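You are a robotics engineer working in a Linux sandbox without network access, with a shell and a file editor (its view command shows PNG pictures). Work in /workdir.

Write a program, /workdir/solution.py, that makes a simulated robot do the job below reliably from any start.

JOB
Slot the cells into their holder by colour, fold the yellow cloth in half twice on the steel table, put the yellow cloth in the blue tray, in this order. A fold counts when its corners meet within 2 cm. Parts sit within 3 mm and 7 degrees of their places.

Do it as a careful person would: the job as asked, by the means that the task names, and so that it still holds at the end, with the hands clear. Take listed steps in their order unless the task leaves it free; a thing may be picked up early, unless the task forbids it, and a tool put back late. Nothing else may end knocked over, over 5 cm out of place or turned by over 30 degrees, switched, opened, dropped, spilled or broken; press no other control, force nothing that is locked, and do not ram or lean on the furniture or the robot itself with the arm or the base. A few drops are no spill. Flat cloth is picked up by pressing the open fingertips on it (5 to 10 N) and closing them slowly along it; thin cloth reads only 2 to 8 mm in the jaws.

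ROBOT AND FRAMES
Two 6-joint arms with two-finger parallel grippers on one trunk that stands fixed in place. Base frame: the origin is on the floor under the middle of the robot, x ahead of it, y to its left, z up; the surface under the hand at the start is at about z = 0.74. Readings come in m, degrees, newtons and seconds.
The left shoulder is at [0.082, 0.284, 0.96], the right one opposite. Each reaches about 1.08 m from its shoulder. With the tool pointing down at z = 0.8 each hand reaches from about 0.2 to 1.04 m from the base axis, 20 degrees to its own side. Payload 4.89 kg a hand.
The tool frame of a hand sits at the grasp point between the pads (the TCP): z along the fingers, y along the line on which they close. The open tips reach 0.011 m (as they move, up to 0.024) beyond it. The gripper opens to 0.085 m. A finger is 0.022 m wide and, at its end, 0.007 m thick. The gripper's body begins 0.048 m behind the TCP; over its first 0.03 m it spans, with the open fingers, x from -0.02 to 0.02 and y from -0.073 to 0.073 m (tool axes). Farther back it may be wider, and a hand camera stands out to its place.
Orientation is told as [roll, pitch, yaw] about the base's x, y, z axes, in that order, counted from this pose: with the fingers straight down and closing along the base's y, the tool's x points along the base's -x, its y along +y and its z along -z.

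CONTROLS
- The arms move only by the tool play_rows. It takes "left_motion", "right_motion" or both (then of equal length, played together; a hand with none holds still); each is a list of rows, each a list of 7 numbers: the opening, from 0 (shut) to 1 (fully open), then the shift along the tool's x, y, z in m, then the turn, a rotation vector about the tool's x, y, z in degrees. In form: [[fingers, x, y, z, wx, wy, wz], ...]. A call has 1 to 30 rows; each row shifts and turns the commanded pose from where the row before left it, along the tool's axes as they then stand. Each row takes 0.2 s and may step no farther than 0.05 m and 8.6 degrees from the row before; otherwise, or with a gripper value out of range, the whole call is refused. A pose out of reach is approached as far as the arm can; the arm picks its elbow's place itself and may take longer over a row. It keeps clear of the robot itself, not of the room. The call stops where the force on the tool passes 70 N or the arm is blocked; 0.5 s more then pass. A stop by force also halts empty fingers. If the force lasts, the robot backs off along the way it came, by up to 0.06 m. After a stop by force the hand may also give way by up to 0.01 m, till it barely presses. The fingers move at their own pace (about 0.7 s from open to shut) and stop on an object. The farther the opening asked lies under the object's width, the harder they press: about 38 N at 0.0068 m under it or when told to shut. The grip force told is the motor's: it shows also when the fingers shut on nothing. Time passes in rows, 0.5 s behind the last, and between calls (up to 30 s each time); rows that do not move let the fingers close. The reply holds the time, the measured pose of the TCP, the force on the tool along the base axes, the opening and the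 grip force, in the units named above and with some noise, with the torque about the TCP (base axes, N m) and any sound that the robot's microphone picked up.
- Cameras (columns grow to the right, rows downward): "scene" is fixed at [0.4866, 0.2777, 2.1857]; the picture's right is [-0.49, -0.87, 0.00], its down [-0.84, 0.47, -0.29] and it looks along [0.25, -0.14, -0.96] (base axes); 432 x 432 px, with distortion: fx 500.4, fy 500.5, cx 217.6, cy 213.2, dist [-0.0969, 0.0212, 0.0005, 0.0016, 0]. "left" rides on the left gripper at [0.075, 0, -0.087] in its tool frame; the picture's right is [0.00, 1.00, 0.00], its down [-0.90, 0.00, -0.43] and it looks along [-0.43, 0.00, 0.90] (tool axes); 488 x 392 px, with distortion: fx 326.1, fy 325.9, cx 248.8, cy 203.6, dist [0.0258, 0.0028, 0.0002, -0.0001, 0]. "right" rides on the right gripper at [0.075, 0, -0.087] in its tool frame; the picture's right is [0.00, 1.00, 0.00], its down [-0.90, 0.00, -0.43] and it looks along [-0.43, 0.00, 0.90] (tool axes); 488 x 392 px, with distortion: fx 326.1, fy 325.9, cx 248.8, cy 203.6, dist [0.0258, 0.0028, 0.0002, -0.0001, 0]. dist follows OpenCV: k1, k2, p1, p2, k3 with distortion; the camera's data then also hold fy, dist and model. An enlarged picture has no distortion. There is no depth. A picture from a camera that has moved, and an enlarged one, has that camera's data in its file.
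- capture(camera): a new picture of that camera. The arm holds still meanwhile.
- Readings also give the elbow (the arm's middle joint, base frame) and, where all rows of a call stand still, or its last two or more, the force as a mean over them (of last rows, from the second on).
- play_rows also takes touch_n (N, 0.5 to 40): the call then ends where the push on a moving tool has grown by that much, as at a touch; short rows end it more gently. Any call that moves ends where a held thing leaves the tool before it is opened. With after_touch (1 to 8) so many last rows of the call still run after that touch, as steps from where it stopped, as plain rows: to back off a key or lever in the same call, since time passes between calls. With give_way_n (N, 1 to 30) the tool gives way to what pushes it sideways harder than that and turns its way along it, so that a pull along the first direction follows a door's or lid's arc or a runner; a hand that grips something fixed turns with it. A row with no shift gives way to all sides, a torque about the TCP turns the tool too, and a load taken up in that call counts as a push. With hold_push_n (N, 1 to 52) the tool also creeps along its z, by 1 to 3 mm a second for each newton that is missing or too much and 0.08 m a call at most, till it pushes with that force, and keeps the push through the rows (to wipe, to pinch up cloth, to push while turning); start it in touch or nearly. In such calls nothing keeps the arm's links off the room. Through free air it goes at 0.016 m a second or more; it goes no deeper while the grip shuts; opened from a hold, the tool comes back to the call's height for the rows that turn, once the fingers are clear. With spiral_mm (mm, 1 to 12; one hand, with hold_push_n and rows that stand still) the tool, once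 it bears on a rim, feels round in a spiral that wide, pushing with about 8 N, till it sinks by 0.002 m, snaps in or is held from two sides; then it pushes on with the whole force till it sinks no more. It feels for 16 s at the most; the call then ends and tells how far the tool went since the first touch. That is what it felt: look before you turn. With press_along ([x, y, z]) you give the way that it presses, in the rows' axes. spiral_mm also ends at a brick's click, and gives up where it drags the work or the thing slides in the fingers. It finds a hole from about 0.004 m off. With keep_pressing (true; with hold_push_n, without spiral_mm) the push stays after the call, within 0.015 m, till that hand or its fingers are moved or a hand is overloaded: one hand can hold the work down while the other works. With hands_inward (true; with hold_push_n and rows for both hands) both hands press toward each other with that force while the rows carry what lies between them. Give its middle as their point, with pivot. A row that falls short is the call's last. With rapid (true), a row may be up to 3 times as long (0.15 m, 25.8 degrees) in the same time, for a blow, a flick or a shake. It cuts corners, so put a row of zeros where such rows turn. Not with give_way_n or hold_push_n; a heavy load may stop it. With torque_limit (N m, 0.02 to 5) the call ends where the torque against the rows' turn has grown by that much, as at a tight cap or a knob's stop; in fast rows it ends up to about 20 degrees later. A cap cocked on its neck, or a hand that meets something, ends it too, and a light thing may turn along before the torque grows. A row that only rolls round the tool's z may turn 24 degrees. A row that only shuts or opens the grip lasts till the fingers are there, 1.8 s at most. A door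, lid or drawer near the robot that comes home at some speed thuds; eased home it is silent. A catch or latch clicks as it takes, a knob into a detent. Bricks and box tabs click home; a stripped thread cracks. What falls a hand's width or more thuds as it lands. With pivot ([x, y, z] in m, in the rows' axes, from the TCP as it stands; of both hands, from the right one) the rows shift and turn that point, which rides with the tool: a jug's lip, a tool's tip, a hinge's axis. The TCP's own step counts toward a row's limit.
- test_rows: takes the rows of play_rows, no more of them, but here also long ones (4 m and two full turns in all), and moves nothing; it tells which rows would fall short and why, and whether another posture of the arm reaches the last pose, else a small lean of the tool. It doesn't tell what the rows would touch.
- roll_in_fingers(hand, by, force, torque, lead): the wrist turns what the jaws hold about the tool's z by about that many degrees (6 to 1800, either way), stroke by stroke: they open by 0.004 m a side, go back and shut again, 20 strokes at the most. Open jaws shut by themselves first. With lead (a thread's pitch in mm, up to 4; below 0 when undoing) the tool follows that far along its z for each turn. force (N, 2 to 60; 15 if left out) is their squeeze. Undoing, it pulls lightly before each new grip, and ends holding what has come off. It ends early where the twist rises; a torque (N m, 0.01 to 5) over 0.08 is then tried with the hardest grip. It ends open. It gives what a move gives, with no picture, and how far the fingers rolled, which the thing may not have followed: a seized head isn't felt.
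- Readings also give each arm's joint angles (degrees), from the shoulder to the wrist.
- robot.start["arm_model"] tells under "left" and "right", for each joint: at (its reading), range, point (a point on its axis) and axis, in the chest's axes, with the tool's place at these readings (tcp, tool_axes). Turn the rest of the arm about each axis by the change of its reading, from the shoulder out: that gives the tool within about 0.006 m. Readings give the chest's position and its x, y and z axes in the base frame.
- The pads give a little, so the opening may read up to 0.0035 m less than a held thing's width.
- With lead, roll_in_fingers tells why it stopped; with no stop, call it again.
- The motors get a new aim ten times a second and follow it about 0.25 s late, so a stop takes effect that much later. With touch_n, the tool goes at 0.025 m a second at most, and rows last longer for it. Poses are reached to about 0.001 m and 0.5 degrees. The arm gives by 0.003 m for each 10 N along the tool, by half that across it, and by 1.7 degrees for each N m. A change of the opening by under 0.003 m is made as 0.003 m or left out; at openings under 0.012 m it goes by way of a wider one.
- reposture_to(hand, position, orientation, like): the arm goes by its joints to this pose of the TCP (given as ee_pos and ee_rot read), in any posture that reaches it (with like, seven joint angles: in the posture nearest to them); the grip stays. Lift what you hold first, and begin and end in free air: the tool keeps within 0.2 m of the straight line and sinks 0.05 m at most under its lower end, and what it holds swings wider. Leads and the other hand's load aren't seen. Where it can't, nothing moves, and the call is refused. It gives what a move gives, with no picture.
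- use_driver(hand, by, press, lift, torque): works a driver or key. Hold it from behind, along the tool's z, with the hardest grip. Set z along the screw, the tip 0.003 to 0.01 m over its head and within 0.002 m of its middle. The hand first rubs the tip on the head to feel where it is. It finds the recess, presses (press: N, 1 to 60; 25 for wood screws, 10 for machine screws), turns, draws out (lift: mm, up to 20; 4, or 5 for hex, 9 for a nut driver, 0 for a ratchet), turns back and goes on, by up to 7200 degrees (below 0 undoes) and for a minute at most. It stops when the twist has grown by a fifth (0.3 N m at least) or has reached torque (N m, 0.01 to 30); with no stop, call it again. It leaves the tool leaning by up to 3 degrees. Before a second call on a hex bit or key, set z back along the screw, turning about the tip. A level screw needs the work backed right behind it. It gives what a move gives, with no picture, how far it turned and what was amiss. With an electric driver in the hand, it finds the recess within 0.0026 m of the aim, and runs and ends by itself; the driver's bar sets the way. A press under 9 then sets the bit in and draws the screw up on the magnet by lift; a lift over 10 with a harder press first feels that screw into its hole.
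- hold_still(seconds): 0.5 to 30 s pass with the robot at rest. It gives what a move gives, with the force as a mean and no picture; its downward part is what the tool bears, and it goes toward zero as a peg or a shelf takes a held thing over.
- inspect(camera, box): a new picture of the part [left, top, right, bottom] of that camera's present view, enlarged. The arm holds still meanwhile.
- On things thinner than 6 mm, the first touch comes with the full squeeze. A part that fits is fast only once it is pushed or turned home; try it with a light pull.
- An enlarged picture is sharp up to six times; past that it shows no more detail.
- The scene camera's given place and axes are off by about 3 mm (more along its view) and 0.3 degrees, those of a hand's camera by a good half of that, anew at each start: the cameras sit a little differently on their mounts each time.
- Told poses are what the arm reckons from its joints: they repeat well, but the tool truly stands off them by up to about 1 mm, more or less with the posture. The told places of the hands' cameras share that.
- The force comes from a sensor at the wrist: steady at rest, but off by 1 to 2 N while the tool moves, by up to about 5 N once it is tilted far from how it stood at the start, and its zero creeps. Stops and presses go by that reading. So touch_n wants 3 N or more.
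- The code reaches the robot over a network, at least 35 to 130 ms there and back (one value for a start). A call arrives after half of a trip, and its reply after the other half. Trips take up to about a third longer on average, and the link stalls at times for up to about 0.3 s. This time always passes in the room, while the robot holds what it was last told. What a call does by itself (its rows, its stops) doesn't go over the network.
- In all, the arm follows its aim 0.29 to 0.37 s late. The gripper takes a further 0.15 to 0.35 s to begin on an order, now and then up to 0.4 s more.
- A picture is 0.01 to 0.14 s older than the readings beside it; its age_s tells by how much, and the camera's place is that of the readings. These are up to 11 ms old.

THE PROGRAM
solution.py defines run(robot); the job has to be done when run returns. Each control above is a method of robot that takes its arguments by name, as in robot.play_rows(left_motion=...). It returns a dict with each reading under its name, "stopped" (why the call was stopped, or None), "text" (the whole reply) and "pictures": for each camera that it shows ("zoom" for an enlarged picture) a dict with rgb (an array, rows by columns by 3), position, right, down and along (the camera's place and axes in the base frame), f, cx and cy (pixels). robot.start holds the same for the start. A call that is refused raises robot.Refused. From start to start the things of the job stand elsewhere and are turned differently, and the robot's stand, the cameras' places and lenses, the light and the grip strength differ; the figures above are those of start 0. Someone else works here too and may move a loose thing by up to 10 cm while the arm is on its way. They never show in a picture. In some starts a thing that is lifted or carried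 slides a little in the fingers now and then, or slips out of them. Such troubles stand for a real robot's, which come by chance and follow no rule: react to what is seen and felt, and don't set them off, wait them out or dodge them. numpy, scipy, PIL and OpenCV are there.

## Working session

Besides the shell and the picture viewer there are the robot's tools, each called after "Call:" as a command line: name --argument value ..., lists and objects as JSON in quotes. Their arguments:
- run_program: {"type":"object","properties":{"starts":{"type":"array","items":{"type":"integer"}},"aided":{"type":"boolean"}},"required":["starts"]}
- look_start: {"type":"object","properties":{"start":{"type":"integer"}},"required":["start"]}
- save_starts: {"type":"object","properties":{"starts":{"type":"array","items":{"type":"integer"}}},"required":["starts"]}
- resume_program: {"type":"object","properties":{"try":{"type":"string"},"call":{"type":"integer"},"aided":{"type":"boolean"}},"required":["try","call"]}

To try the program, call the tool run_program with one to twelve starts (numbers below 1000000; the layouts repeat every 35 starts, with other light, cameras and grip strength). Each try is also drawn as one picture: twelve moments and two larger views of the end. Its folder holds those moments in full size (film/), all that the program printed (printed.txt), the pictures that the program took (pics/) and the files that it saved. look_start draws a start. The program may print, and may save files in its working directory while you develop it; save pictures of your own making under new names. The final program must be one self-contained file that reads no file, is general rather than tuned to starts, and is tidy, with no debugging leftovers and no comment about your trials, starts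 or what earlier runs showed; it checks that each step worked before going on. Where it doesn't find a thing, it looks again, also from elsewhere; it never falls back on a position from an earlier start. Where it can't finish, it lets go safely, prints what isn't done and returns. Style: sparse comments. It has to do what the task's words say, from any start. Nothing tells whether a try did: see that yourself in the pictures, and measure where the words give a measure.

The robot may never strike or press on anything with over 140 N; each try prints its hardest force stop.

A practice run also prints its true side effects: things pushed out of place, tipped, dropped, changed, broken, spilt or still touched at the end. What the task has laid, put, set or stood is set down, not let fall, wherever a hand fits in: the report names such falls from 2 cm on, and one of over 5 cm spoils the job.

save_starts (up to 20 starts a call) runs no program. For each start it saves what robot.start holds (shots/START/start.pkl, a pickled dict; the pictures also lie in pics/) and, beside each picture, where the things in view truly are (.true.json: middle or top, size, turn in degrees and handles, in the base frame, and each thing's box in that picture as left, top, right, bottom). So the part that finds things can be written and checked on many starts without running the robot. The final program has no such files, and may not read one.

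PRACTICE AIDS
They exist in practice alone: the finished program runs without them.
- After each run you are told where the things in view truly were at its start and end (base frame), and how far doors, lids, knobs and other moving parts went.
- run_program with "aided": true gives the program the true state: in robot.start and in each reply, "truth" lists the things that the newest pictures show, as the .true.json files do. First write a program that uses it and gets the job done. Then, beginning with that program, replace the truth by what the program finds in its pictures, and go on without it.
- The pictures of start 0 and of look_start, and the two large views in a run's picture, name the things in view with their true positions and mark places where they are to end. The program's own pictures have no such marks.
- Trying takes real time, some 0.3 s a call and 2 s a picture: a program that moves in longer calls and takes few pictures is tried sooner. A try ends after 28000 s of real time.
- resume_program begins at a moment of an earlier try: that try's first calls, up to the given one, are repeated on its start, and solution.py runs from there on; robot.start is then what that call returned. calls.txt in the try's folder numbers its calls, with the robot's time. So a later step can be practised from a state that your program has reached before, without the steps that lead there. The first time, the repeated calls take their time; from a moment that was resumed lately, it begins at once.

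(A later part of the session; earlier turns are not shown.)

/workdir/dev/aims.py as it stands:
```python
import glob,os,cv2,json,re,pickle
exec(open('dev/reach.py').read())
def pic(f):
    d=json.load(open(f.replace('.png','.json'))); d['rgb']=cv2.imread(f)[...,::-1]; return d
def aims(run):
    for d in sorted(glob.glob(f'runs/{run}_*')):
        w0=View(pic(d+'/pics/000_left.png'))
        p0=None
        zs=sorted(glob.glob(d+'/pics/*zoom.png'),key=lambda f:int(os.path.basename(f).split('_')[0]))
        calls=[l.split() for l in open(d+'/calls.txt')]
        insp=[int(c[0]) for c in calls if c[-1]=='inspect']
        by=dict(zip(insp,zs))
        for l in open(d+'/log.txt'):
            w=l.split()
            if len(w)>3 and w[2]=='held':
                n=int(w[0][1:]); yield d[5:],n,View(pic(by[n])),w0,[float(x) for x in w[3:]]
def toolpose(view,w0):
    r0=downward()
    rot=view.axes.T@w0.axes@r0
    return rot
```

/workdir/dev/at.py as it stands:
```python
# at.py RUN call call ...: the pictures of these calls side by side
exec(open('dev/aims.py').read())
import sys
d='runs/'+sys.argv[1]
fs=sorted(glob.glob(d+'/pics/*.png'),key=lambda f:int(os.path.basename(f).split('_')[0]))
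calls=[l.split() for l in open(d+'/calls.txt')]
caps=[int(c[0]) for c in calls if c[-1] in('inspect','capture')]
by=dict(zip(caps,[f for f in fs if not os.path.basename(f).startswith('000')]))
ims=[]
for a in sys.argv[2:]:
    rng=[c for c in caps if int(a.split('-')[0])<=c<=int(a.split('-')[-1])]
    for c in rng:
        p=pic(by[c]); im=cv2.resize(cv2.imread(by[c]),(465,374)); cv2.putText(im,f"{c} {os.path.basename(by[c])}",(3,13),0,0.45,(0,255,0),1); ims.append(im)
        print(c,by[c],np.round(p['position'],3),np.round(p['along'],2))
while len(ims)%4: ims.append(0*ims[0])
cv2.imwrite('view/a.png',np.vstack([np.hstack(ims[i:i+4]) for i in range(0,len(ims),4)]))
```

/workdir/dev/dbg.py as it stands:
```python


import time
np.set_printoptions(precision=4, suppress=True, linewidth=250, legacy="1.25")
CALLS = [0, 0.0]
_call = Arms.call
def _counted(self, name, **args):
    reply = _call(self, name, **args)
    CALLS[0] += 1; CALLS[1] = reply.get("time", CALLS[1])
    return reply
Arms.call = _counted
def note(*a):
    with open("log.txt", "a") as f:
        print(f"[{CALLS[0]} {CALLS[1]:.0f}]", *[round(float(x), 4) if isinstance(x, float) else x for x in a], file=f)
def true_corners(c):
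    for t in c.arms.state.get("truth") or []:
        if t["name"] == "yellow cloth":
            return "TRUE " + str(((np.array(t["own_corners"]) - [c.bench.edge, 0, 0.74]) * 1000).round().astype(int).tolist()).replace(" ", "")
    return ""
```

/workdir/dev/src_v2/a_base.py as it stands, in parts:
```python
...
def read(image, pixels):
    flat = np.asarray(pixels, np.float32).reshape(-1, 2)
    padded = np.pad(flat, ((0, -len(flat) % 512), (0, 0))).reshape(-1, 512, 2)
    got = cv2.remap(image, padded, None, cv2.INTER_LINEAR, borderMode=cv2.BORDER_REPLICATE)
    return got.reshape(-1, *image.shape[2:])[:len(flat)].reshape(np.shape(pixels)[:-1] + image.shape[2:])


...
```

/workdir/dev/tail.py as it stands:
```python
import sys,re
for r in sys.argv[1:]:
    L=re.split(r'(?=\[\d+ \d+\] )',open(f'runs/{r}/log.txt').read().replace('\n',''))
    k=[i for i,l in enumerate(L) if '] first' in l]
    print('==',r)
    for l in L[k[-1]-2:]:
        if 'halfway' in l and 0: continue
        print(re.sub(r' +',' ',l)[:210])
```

```bash
cd /workdir && cat > dev/stows.py <<'EOF'
import sys,glob,re,numpy as np
from scipy.spatial.distance import pdist
for d in sorted(sum([glob.glob(f'/workdir/runs/{r}_*') for r in sys.argv[1:]],[])):
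    L=[re.sub(r' +',' ',l) for l in re.split(r'(?=\[\d+ \d+\] )',open(d+'/log.txt').read().replace('\n',''))]
    T=lambda l:np.array(eval(l.split('TRUE')[1])) if 'TRUE' in l else None
    G=lambda l:'%2.0f'%pdist(T(l)).max() if T(l) is not None else '--'
    for k,l in enumerate(L):
        if '] tray ' in l and 'widths' in L[k-1]:
            j=max(i for i in range(k) if '] look' in L[i]); f=max(i for i in range(k) if '] opened' in L[i])
            after=next(x for x in L[f:] if '] look' in x)
            ends=np.array([float(x) for x in re.findall(r'-?\d+\.\d*',L[j+1])])
            size=re.findall(r'\[([^\]]*)\]',L[j])[2]
            e=next((x for x in L[k:] if '] look' in x),None)
            w=[re.findall(r'\[([^\]]*)\]',x)[1] for x in L[j:k] if 'widths' in x]
            if e: print(d.split('/')[-1].ljust(16),'fold',G(after),'slid',G(L[j]),'hang',G(l),'end',G(e),'| over',(-1000*ends[[0,2]]).round(),'len',(1000*ends[-2:]).round(),'size',size,'w',*w,'| end',re.findall(r'\[([^\]]*)\]',e)[2],e.split('TRUE')[0].split()[-1])
EOF
python3 dev/stows.py 038 039 042 044 046
```

```text
038_start0       fold 13 slid 13 hang 17 end 15 | over [32. 19.] len [160. 155.] size 0.1588 0.1668 w 0.004 0.004 | end 0.1653 0.1618 0.9565
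038_start19      fold  9 slid 10 hang 25 end  7 | over [32. 21.] len [160. 153.] size 0.1567 0.1597 w 0.0046 0.0038 | end 0.1598 0.1599 0.9597
038_start2       fold 14 slid 15 hang 27 end 11 | over [28. 22.] len [159. 157.] size 0.1605 0.1672 w 0.0038 0.0038 | end 0.163 0.1625 0.9551
038_start20      fold  9 slid  9 hang 24 end 13 | over [31. 22.] len [160. 156.] size 0.1601 0.1622 w 0.0048 0.0044 | end 0.1624 0.163  0.9625
038_start21      fold 12 slid 12 hang 28 end 12 | over [25. 26.] len [155. 159.] size 0.1578 0.1602 w 0.005 0.0043 | end 0.1611 0.1614 0.9652
038_start24      fold 18 slid 18 hang 47 end 16 | over [29. 25.] len [162. 157.] size 0.16 0.164 w 0.0075 0.0036 | end 0.1693 0.1646 0.9404
038_start26      fold  8 slid  8 hang 22 end  9 | over [28. 23.] len [160. 157.] size 0.1604 0.163  w 0.0039 0.0039 | end 0.1629 0.1618 0.9649
038_start3       fold 10 slid 11 hang 19 end 11 | over [33. 26.] len [160. 154.] size 0.1569 0.1611 w 0.0052 0.0048 | end 0.1604 0.1618 0.9669
038_start34      fold 13 slid 13 hang 28 end 18 | over [31. 21.] len [159. 154.] size 0.1572 0.1604 w 0.0048 0.0045 | end 0.1632 0.1605 0.9652
038_start4       fold 12 slid 12 hang 22 end  8 | over [34. 26.] len [161. 155.] size 0.1597 0.1614 w 0.0048 0.0044 | end 0.1607 0.1621 0.9606
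038_start5       fold 16 slid 15 hang 16 end 15 | over [27. 19.] len [160. 155.] size 0.1595 0.162  w 0.0044 0.004 | end 0.162 0.16  0.9675
038_start6       fold  9 slid 10 hang 26 end 10 | over [29. 22.] len [160. 156.] size 0.1605 0.1618 w 0.004 0.004 | end 0.1611 0.1624 0.9631
039_start36      fold -- slid -- hang -- end -- | over [30. 25.] len [158. 157.] size 0.1577 0.1622 w 0.0048 0.0045 | end 0.1613 0.1616 0.9709
039_start42      fold -- slid -- hang -- end -- | over [30. 23.] len [158. 156.] size 0.1584 0.164  w 0.0043 0.004 | end 0.1653 0.1614 0.957
039_start43      fold -- slid -- hang -- end -- | over [34. 23.] len [160. 155.] size 0.1571 0.1607 w 0.0049 0.0046 | end 0.1615 0.1607 0.9635
039_start47      fold -- slid -- hang -- end -- | over [27. 19.] len [159. 156.] size 0.1614 0.1602 w 0.0042 0.0042 | end 0.1609 0.1639 0.9543
039_start48      fold -- slid -- hang -- end -- | over [31. 22.] len [160. 154.] size 0.1581 0.1602 w 0.0048 0.0044 | end 0.162 0.1614 0.9549
039_start49      fold -- slid -- hang -- end -- | over [34. 24.] len [157. 151.] size 0.1539 0.1575 w 0.0049 0.0041 | end 0.1571 0.1579 0.9666
039_start51      fold -- slid -- hang -- end -- | over [28. 24.] len [155. 158.] size 0.1586 0.1638 w 0.0039 0.0039 | end 0.1625 0.1611 0.9605
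039_start52      fold -- slid -- hang -- end -- | over [26. 22.] len [157. 157.] size 0.1596 0.1625 w 0.0043 0.0041 | end 0.159 0.16  0.9753
039_start57      fold -- slid -- hang -- end -- | over [24. 21.] len [157. 159.] size 0.1608 0.1604 w 0.0045 0.0039 | end 0.1593 0.1611 0.9701
039_start58      fold -- slid -- hang -- end -- | over [26. 20.] len [160. 157.] size 0.1617 0.1644 w 0.0049 0.0043 | end 0.1632 0.1621 0.9745
039_start62      fold -- slid -- hang -- end -- | over [27. 22.] len [160. 157.] size 0.1618 0.1612 w 0.0043 0.004 | end 0.1607 0.1623 0.9585
042_start1       fold  7 slid  6 hang 12 end 12 | over [32. 23.] len [158. 155.] size 0.1574 0.1599 w 0.0048 0.0045 | end 0.1598 0.162  0.9542
042_start12      fold 13 slid 13 hang 29 end 13 | over [23. 21.] len [160. 162.] size 0.1645 0.1639 w 0.0043 0.0039 | end 0.1612 0.1638 0.9557
042_start19      fold  9 slid  9 hang 31 end 16 | over [28. 22.] len [157. 155.] size 0.1564 0.1595 w 0.0046 0.0038 | end 0.162 0.163 0.9463
042_start28      fold  6 slid  7 hang 33 end  8 | over [23. 17.] len [161. 158.] size 0.1635 0.1605 w 0.0043 0.0041 | end 0.16 0.161 0.975
042_start29      fold  6 slid  6 hang 37 end 13 | over [27. 22.] len [159. 157.] size 0.1624 0.1629 w 0.0048 0.0044 | end 0.1629 0.163  0.9612
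042_start30      fold 11 slid 12 hang 20 end  9 | over [28. 22.] len [160. 158.] size 0.157 0.163 w 0.0048 0.0045 | end 0.162 0.16  0.966
042_start31      fold 11 slid 10 hang 24 end  8 | over [28. 24.] len [159. 158.] size 0.1618 0.1646 w 0.0048 0.0044 | end 0.1622 0.1626 0.9608
042_start4       fold  8 slid  8 hang 16 end  6 | over [25. 26.] len [156. 159.] size 0.159 0.1638 w 0.0044 0.0044 | end 0.161 0.162 0.9591
042_start50      fold  7 slid  6 hang 16 end  9 | over [23. 20.] len [161. 161.] size 0.1645 0.1608 w 0.0043 0.0043 | end 0.1611 0.1627 0.9668
042_start51      fold 12 slid 11 hang 27 end  9 | over [29. 21.] len [159. 157.] size 0.1601 0.1634 w 0.0045 0.0039 | end 0.1615 0.162  0.958
042_start7       fold  8 slid  7 hang 38 end  9 | over [26. 20.] len [160. 158.] size 0.1624 0.1628 w 0.004 0.004 | end 0.1631 0.1626 0.9555
042_start8       fold 10 slid  9 hang 27 end 10 | over [27. 24.] len [156. 160.] size 0.1604 0.1636 w 0.0048 0.0043 | end 0.1626 0.1629 0.958
044_start21      fold  7 slid  7 hang 21 end 12 | over [19. 22.] len [156. 155.] size 0.1591 0.1599 w 0.005 0.0043 | end 0.1591 0.1619 0.9685
044_start56      fold 10 slid 10 hang 53 end  8 | over [22. 22.] len [158. 160.] size 0.1625 0.1628 w 0.007 0.0045 | end 0.1599 0.1634 0.9638
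046_start0       fold 15 slid 16 hang 43 end 25 | over [29. 20.] len [162. 156.] size 0.1614 0.1624 w 0.004 0.0036 | end 0.1633 0.1621 0.9367
046_start10      fold  6 slid  7 hang 12 end  9 | over [33. 26.] len [157. 157.] size 0.1585 0.1622 w 0.0047 0.0044 | end 0.1615 0.1615 0.9716
046_start13      fold 10 slid 10 hang 35 end 20 | over [28. 24.] len [157. 155.] size 0.1589 0.1624 w 0.0044 0.0041 | end 0.1572 0.1622 0.9645
046_start14      fold 11 slid 11 hang 15 end  7 | over [26. 22.] len [158. 154.] size 0.1616 0.164  w 0.0043 0.004 | end 0.1608 0.1632 0.9649
046_start15      fold  9 slid  9 hang 38 end 12 | over [28. 24.] len [156. 155.] size 0.1567 0.1613 w 0.0055 0.0049 | end 0.159 0.164 0.9601
046_start17      fold 25 slid 26 hang 34 end 43 | over [30. 24.] len [166. 157.] size 0.1657 0.1601 w 0.0122 0.0125 | end 0.1751 0.1725 0.8833
046_start17      fold 25 slid 25 hang 49 end 30 | over [30. 29.] len [156. 154.] size 0.1507 0.1575 w 0.0125 0.0128 | end 0.1623 0.1632 0.9467
046_start2       fold 11 slid 11 hang 29 end  9 | over [18. 30.] len [155. 163.] size 0.1618 0.1675 w 0.0045 0.0038 | end 0.159 0.163 0.9712
046_start21      fold 13 slid 12 hang 24 end 14 | over [18. 23.] len [156. 158.] size 0.1632 0.1593 w 0.0043 0.004 | end 0.1601 0.164  0.9581
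046_start23      fold  8 slid  9 hang 20 end 12 | over [28. 19.] len [160. 155.] size 0.1613 0.1624 w 0.0044 0.0044 | end 0.1608 0.1646 0.9567
046_start27      fold  9 slid  9 hang 22 end  8 | over [28. 21.] len [159. 157.] size 0.1619 0.1611 w 0.0043 0.0043 | end 0.162 0.161 0.9714
046_start33      fold  9 slid  9 hang 36 end 32 | over [28. 31.] len [156. 156.] size 0.1525 0.1619 w 0.0084 0.0066 | end 0.1726 0.161  0.9193
046_start5       fold 10 slid 10 hang 22 end 14 | over [28. 18.] len [156. 156.] size 0.1577 0.1627 w 0.0076 0.0044 | end 0.1605 0.1635 0.9598
```

```bash
cd /workdir && cat > dev/layers.py <<'EOF'
import sys,glob,re,numpy as np
np.set_printoptions(linewidth=200,suppress=True,precision=1)
D=[];S=[];E=[]
for d in sorted(sum([glob.glob(f'/workdir/runs/{r}_*') for r in sys.argv[1:]],[])):
    L=[re.sub(r' +',' ',l) for l in re.split(r'(?=\[\d+ \d+\] )',open(d+'/log.txt').read().replace('\n',''))]
    T=lambda l:np.array(eval(l.split('TRUE')[1]),float) if 'TRUE' in l else None
    for k,l in enumerate(L):
        if '] tray ' in l and 'widths' in L[k-1] and 'TRUE' in l:
            j=max(i for i in range(k) if '] look' in L[i]); e=next((x for x in L[k:] if '] look' in x),None)
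            f1=max(i for i in range(k) if '] first' in L[i]); P0=T([x for x in L[:f1] if '] look' in x][-1]); near=set(np.argsort(P0[:,0])[:2])
            f2=max(i for i in range(k) if '] fold' in L[i]); P1=T([x for x in L[:f2] if '] look' in x][-1]); up=set(np.argsort(P1[:,0])[:2])
            o=[next(i for i in range(4) if (i in near)==n and (i in up)==u) for n,u in((1,0),(0,0),(0,1),(1,1))]
            a=T(L[j])[o]; b=T(e)[o]; b=np.c_[b[:,1],-b[:,0],b[:,2]]
            a[:,:2]-=a[:,:2].mean(0); b[:,:2]-=b[:,:2].mean(0)
            print(d.split('/')[-1].ljust(16),'along',a[:,0].round(),b[:,0].round(),'lateral',a[:,1].round(),b[:,1].round(),'z',a[:,2],b[:,2]-4)
            S.append(a);E.append(b)
S,E=np.array(S),np.array(E)
for n,X in(('before',S),('after',E),('change',E-S)): print(n,'median',np.median(X,0).T.tolist(),'\n   sd',(1.48*np.median(abs(X-np.median(X,0)),0)).T.round(1).tolist())
EOF
python3 dev/layers.py 042 044 046; python3 dev/tail.py 036_start2 036_start6 | grep -v halfway | cut -c1-170 | awk '/opened/{p=1} /==/{p=0; print} p' | head -50
```

```text
042_start1       along [ 0.  2. -1. -2.] [-2.  1.  3. -2.] lateral [ 0. -2. -2.  2.] [-5.  2. -4.  6.] z [1. 2. 4. 5.] [1. 3. 5. 5.]
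042_start12      along [-2.  1.  3. -1.] [-6.  2.  4.  0.] lateral [ 0. -2. -2.  4.] [ 0. -3. -2.  4.] z [ 1.  2.  6. 13.] [ 1.  2.  6. 12.]
042_start19      along [ 1.  1.  2. -3.] [-2.  2.  4. -4.] lateral [ 2. -0. -4.  4.] [-2. -1. -6.  8.] z [1. 3. 7. 7.] [1. 3. 7. 8.]
042_start28      along [-2.  1.  1.  1.] [-3.  0.  2.  1.] lateral [ 2. -1. -3.  2.] [ 0.  0. -3.  3.] z [2. 3. 5. 6.] [1. 3. 6. 7.]
042_start29      along [ 1. -1.  0. -1.] [-3.  0.  3.  0.] lateral [ 1. -1. -3.  3.] [ 3.  0. -7.  4.] z [1. 3. 5. 6.] [1. 2. 6. 6.]
042_start30      along [-2.  2.  1. -0.] [-4.  0.  2.  0.] lateral [-1. -5.  0.  6.] [-2. -2. -2.  6.] z [1. 2. 4. 5.] [1. 2. 4. 6.]
042_start31      along [ 1.  2. -1. -2.] [-2.  0.  2. -1.] lateral [-0. -4. -0.  5.] [-0. -2. -2.  4.] z [1. 2. 4. 5.] [1. 2. 5. 5.]
042_start4       along [ 2.  0.  0. -2.] [-2. -1.  2.  0.] lateral [-2. -4.  1.  4.] [ 0. -2. -2.  2.] z [1. 3. 4. 5.] [1. 2. 4. 6.]
042_start50      along [-2. -2.  2.  2.] [-4. -1.  3.  1.] lateral [ 2. -1. -2.  2.] [ 1. -1. -2.  3.] z [1. 3. 5. 6.] [1. 2. 5. 6.]
042_start51      along [ 1.  3. -1. -2.] [-3.  1.  2.  0.] lateral [-1. -4.  1.  4.] [ 0. -2. -2.  4.] z [1. 2. 5. 8.] [1. 2. 5. 8.]
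042_start7       along [ 1. -1.  1. -0.] [-3. -1.  2.  1.] lateral [ 0. -2. -2.  4.] [ 0. -2. -2.  4.] z [1. 3. 5. 7.] [1. 2. 6. 7.]
042_start8       along [ 2.  2.  1. -5.] [-2.  2.  3. -4.] lateral [-1. -1. -0.  3.] [-2. -0. -2.  4.] z [1. 3. 6. 6.] [1. 3. 5. 6.]
044_start21      along [-2.  3.  1. -3.] [-6.  2.  4. -0.] lateral [-0. -1. -1.  3.] [ 2. -0. -2.  1.] z [1. 4. 5. 6.] [1. 6. 7. 7.]
044_start56      along [ 2. -1.  4. -5.] [-4.  2.  4. -1.] lateral [-3. -1.  0.  4.] [ 0. -2.  0.  2.] z [3. 3. 5. 4.] [1. 2. 3. 5.]
046_start0       along [ 4.  7. -6. -6.] [  2.   7. -12.   2.] lateral [-1. -4.  0.  4.] [ 3. -5. -9. 10.] z [ 1.  6.  4. 11.] [ 1.  8.  4. 12.]
046_start10      along [ 2.  0.  1. -4.] [-2.  0.  4. -2.] lateral [ 1.  0. -2.  1.] [ 2. -1. -4.  2.] z [1. 3. 4. 5.] [1. 2. 3. 5.]
046_start13      along [-0.  1.  3. -3.] [-7.  2.  4.  2.] lateral [ 3.  1. -4.  0.] [-10.   2.   4.   5.] z [2. 8. 8. 8.] [1. 6. 9. 9.]
046_start14      along [ 1.  6. -4. -3.] [-2.  3.  1. -1.] lateral [ 3.  0. -3.  0.] [-0. -0. -3.  4.] z [ 9. 11.  8. 10.] [ 6. 11. 11. 12.]
046_start15      along [ 2.  1.  2. -4.] [-5.  2.  5. -2.] lateral [ 0.  3. -4.  1.] [ 2.  0. -5.  2.] z [1. 2. 4. 7.] [1. 1. 2. 5.]
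046_start17      along [  7.  13.  -9. -10.] [  7.  18. -12. -14.] lateral [-1. -7.  3.  4.] [-11. -14.  10.  15.] z [1. 3. 2. 4.] [1. 4. 1. 1.]
046_start17      along [  7.   4.  -1. -11.] [  7.  12.  -4. -14.] lateral [ 0.  1. -1. -1.] [-2. -8.  5.  6.] z [ 1.  7.  7. 18.] [ 2. 10.  5. 15.]
046_start2       along [ 2.  0.  2. -4.] [-4. -2.  4.  1.] lateral [-1. -5.  2.  5.] [ 0. -4.  2.  1.] z [1. 3. 1. 3.] [1. 2. 1. 4.]
046_start21      along [-0. -1.  5. -3.] [-6.  2.  5. -1.] lateral [ 2. -3. -2.  2.] [ 5. -6.  0.  1.] z [ 1.  3. 11.  8.] [1. 1. 5. 6.]
046_start23      along [-0.  2. -0. -0.] [-4.  1.  3. -1.] lateral [ 3.  0. -4.  0.] [ 0.  2. -6.  4.] z [1. 2. 6. 9.] [1. 3. 5. 8.]
046_start27      along [ 1.  4. -2. -2.] [-2.  2.  2. -2.] lateral [ 2. -4.  1.  2.] [ 2. -2. -2.  4.] z [1. 6. 6. 7.] [1. 2. 4. 5.]
046_start33      along [ 3.  1. -1. -3.] [-8. -1.  4.  5.] lateral [ 2. -1. -3.  1.] [ 14.   6.  -6. -15.] z [2. 6. 7. 9.] [1. 6. 4. 4.]
046_start5       along [ 2.  1.  0. -4.] [-3.  0.  5. -2.] lateral [ 3.  2. -3. -2.] [ 3.  1. -6.  3.] z [1. 4. 7. 8.] [1. 2. 8. 7.]
before median [[1.0, 1.0, 0.75, -3.0], [0.5, -1.25, -1.5, 2.75], [1.0, 3.0, 5.0, 7.0]] 
   sd [[1.8, 1.5, 1.8, 1.8], [1.8, 2.2, 2.2, 2.2], [0.0, 1.5, 1.5, 3.0]]
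after median [[-3.0, 1.25, 3.25, -0.75], [0.5, -1.25, -2.5, 4.0], [5.0, 6.0, 9.0, 10.0]] 
   sd [[1.8, 1.5, 1.5, 1.8], [2.6, 1.8, 1.8, 2.2], [0.0, 1.5, 1.5, 1.5]]
change median [[-3.5, 0.0, 2.25, 1.75], [-0.25, 0.75, -1.25, 1.0], [4.0, 4.0, 4.0, 4.0]] 
   sd [[1.8, 1.8, 1.5, 1.5], [3.3, 1.8, 2.2, 4.1], [0.0, 1.5, 1.5, 1.5]]
== 036_start2
[259 441] opened TRUE [[45,-97,12],[39,-93,1],[40,-91,3],[45,-92,6]]
[263 450] look [ 0.1146 -0.0099] [0.1589 0.1643] 2.5409 0.9717 TRUE [[45,-97,12],[39,-93,1],[40,-91,3],[45,-92,6]]
[263 450] ends [[ 0.1957 -0.0866] [ 0.1904 0.0754]] -177.1289 [0.1567 0.1584]
[263 450] slide [ 0.7844 -0.0095] -88.5645 [0.7237684755255234, 0.0] 177.1289
[271 469] look [0.0532 0.0084] [0.1586 0.165 ] 1.5936 0.9676 TRUE [[125,87,12],[131,84,1],[131,81,3],[126,82,6]]
[271 469] ends [[-0.0269 0.0859] [-0.0242 -0.0769]] 2.1432 [0.1567 0.1584]
[271 469] slide [0.7231 0.0075] 1.0716 [0.7237684755255234, 0.0] -2.1432
[278 477] look [0.0538 0.003 ] [0.158 0.164] 0.0 0.9747 TRUE [[128,80,12],[134,76,1],[134,74,3],[129,75,6]]
[278 477] ends [[-0.0242 0.0831] [-0.0266 -0.0797]] 0.4199 [0.1567 0.1584]
[281 485] under [array([ 0.7, -2.7, -2.1])]
[282 487] widths [0.0045]
[283 490] widths [0.0045]
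[285 494] tray (array([ 0.89 , -0.346]), 0.0) (array([ 0.888, -0.346]), 0.0) TRUE [[88,-340,203],[106,-364,195],[100,-355,195],[104,-352,199]]
[286 497] SHORT {'right': (array([ 0.89 , -0.066 , 0.9133]), array([ 0.8831, -0.0896, 0.9726]))} ['left_contact_force: [-1.1, -0.2, 0.3]', 'left_gripper_force: 0.1', 'rig
[286 497] TROUBLE a hand fell short of its goal
[294 514] look [ 0.0895 -0.0578] [0.1694 0.151 ] 8.4255 0.829 TRUE [[1,-13,1],[31,-53,2],[22,-45,1],[34,-29,1]]
[296 515] look [ 0.0885 -0.058 ] [0.1686 0.15 ] 8.4323 0.8283 TRUE [[1,-13,1],[31,-53,2],[22,-45,1],[34,-29,1]]
[296 515] spread {'left': (array([0.8076, 0.0024]), -29.67946117414033, -90), 'right': (array([ 0.8053, -0.1066]), 47.86430457359688, 90)} [(array([ 0.823, -0.123]), 0.95
[298 520] agreed 0.9881
[301 532] widths [0.0035, 0.0064]
[302 535] widths [0.0035, 0.0029]
[302 535] stretch 0.1261 18.55
[303 540] widths [0.0035, 0.0029]
[307 551] look [ 0.2447 -0.0319] [0.1834 0.3007] -24.7774 0.6639 TRUE [[215,122,1],[141,-152,11],[121,-82,1],[228,68,1]]
[309 552] look [ 0.2444 -0.0308] [0.1826 0.3013] -24.5523 0.6606 TRUE [[215,122,1],[141,-152,11],[121,-82,1],[228,68,1]]
[309 552] spread {'left': (array([0.8983, 0.1026]), -147.83908140341475, -90), 'right': (array([ 0.8172, -0.0746]), 97.99337217985308, 90)} [(array([ 0.816, -0.152]), 0.3
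[311 558] agreed 0.9297
[314 570] widths [0.0013, 0.0]
[314 570] TROUBLE it is not in the fingers
[323 590] look [ 0.2368 -0.0268] [0.1777 0.3034] -22.4379 0.6634 TRUE [[202,122,1],[140,-154,12],[117,-86,3],[220,75,1]]
[323 590] spread {'left': (array([0.8876, 0.1035]), -143.37415323459874, -90), 'right': (array([ 0.8125, -0.0775]), 103.82617429985393, 90)} [(array([ 0.816, -0.153]), 0.
[325 596] agreed 0.8912
[328 604] widths [0.0013, 0.0]
[328 604] TROUBLE it is not in the fingers
[337 623] look [ 0.2315 -0.0239] [0.1804 0.3039] -20.9673 0.6624 TRUE [[193,124,1],[136,-154,12],[113,-83,5],[215,76,1]]
[337 623] spread {'left': (array([0.8774, 0.1059]), -142.8018392718686, -90), 'right': (array([ 0.8263, -0.1323]), 144.6799769784222, 90)} [(array([ 0.812, -0.152]), 0.37
[339 629] agreed 0.8685
[342 638] widths [0.0, 0.0032]
[342 638] TROUBLE it is not in the fingers
[351 659] look [ 0.2286 -0.0184] [0.1813 0.2892] -21.2547 0.6963 TRUE [[187,120,1],[138,-143,11],[106,-84,3],[211,74,1]]
[351 659] spread {'left': (array([0.8707, 0.1015]), -143.50783663382543, -90), 'right': (array([ 0.8315, -0.1212]), 153.7677837564591, 90)} [(array([ 0.821, -0.143]), 0.9
[353 665] agreed 0.8549
[356 672] widths [0.0, 0.0102]
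[356 672] TROUBLE it is not in the fingers
[365 693] look [ 0.2231 -0.0256] [0.1816 0.2769] -21.3332 0.7287 TRUE [[182,115,2],[129,-140,11],[103,-83,3],[207,68,1]]
[365 693] spread {'left': (array([0.8648, 0.0954]), -148.07464173103986, -90), 'right': (array([ 0.7992, -0.0786]), 94.90857415329248, 90)} [(array([ 0.807, -0.14 ]), 0.9
[367 698] agreed 0.9025
[370 709] widths [0.0, 0.0058]
[370 709] TROUBLE it is not in the fingers
```

```bash
cd /workdir && python3 dev/at.py 046_start0 784 792-804 828 >/dev/null; cp view/a.png view/b.png; python3 dev/at.py 046_start17 871 879-891 900 >/dev/null; python3 - <<'EOF'
import cv2,numpy as np
a,b=cv2.imread('view/b.png'),cv2.imread('view/a.png')
cv2.imwrite('view/a.png',cv2.resize(np.vstack([a,b]),None,fx=0.8,fy=0.8,interpolation=cv2.INTER_AREA))
EOF
grep -h "\]   corners" -A1 runs/04[246]*/log.txt | tr -d '\n' | sed 's/\[[0-9]* [0-9]*\]   corners/\n/g' | awk 'NR%2==0' | python3 -c "
import sys,re,numpy as np
for l in sys.stdin:
    v=[float(x) for x in re.findall(r'-?\d+\.\d*',l)[:7]]
    if len(v)==7: print(round(1000*np.hypot(v[0]-v[2],v[1]-v[3])),round(v[4],1),round(v[0]*500+v[2]*500),end=' | ')
"
```

```text
159 6.7 48 | 153 6.0 46 | 155 5.2 50 | 151 3.3 53 | 156 6.5 45 | 150 6.6 54 | 158 6.6 46 | 158 3.2 41 | 154 7.9 48 | 151 7.2 50 | 157 7.5 48 | 157 1.6 37 | 149 3.5 39 | 150 3.9 34 | 144 4.3 58 | 157 6.5 48 | 157 2.6 35 | 140 8.0 44 | 150 3.7 53 | 146 -1.0 48 | 154 7.7 38 | 156 0.3 35 | 154 2.1 35 | 157 7.6 46 | 156 7.6 48 | 156 -1.9 38 | 151 2.2 37 | 
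```

View /workdir/view/a.png

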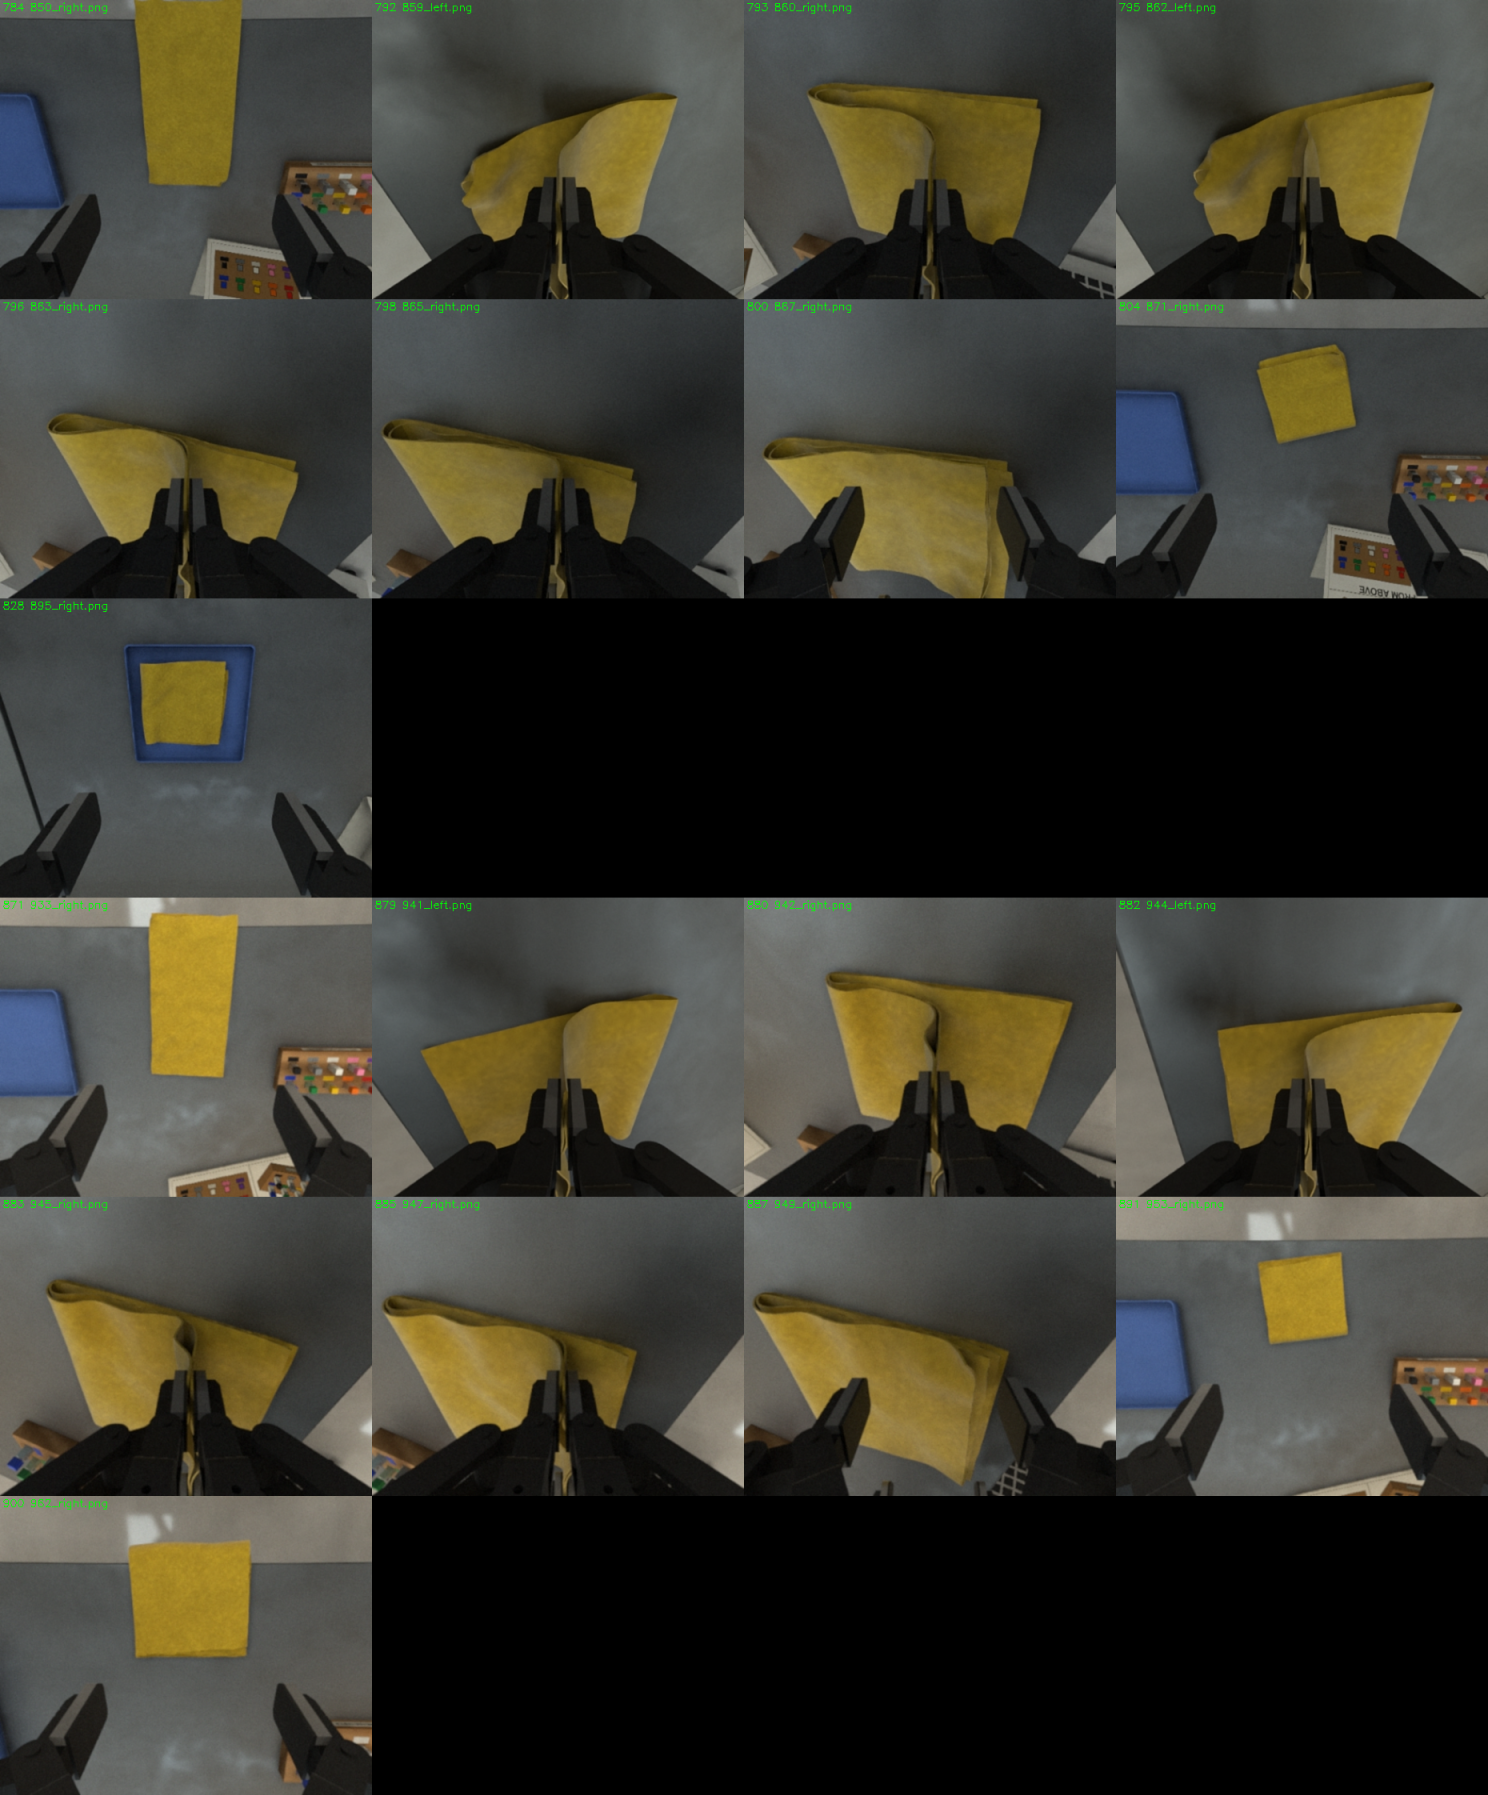

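```bash
cd /workdir && ls src dev && cat build.sh && wc -l src/* dev/final_v1.py
```

```text
dev:
aims.py
at.py
ball.py
bf.py
choice.py
clothonly.py
d1.py
data.py
dbg.py
e1.py
e10.py
e11.py
e12.py
e13.py
e14.py
e15.py
e2.py
e3.py
e4.py
e5.py
e6.py
e7.py
e8.py
e9.py
e_outline_v1.py
ed.py
f_cloth_v1.py
f_cloth_v2.py
feas.py
final_v1.py
first.py
folds.py
full.py
grips.py
ins.py
judge.py
kin.py
knock.py
late.py
layers.py
lib0.py
lib1.py
lint.py
log.sh
looks.py
mont.py
pinches.py
pre.py
pre2.py
reach.py
rect.py
resume.py
src_v2
states.pkl
states.py
stows.py
sumup.py
t1.py
tail.py
truth.py
v.sh
x1.py
x2.py
x3.py
x4.py
x5.py

src:
a_base.py
b_sight.py
c_bench.py
d_cells.py
e_outline.py
f_cloth.py
z_run.py
#!/bin/bash
# build.sh [final | extra files...]
cd /workdir
if [ "$1" = final ]; then cat src/*.py | grep -v '#dbg$' > solution.py; else cat src/*.py dev/dbg.py "$@" > solution.py; fi
python3 -m py_compile solution.py && wc -l solution.py
   288 src/a_base.py
   251 src/b_sight.py
   108 src/c_bench.py
   308 src/d_cells.py
   117 src/e_outline.py
   460 src/f_cloth.py
    17 src/z_run.py
  1469 dev/final_v1.py
  3018 total
```

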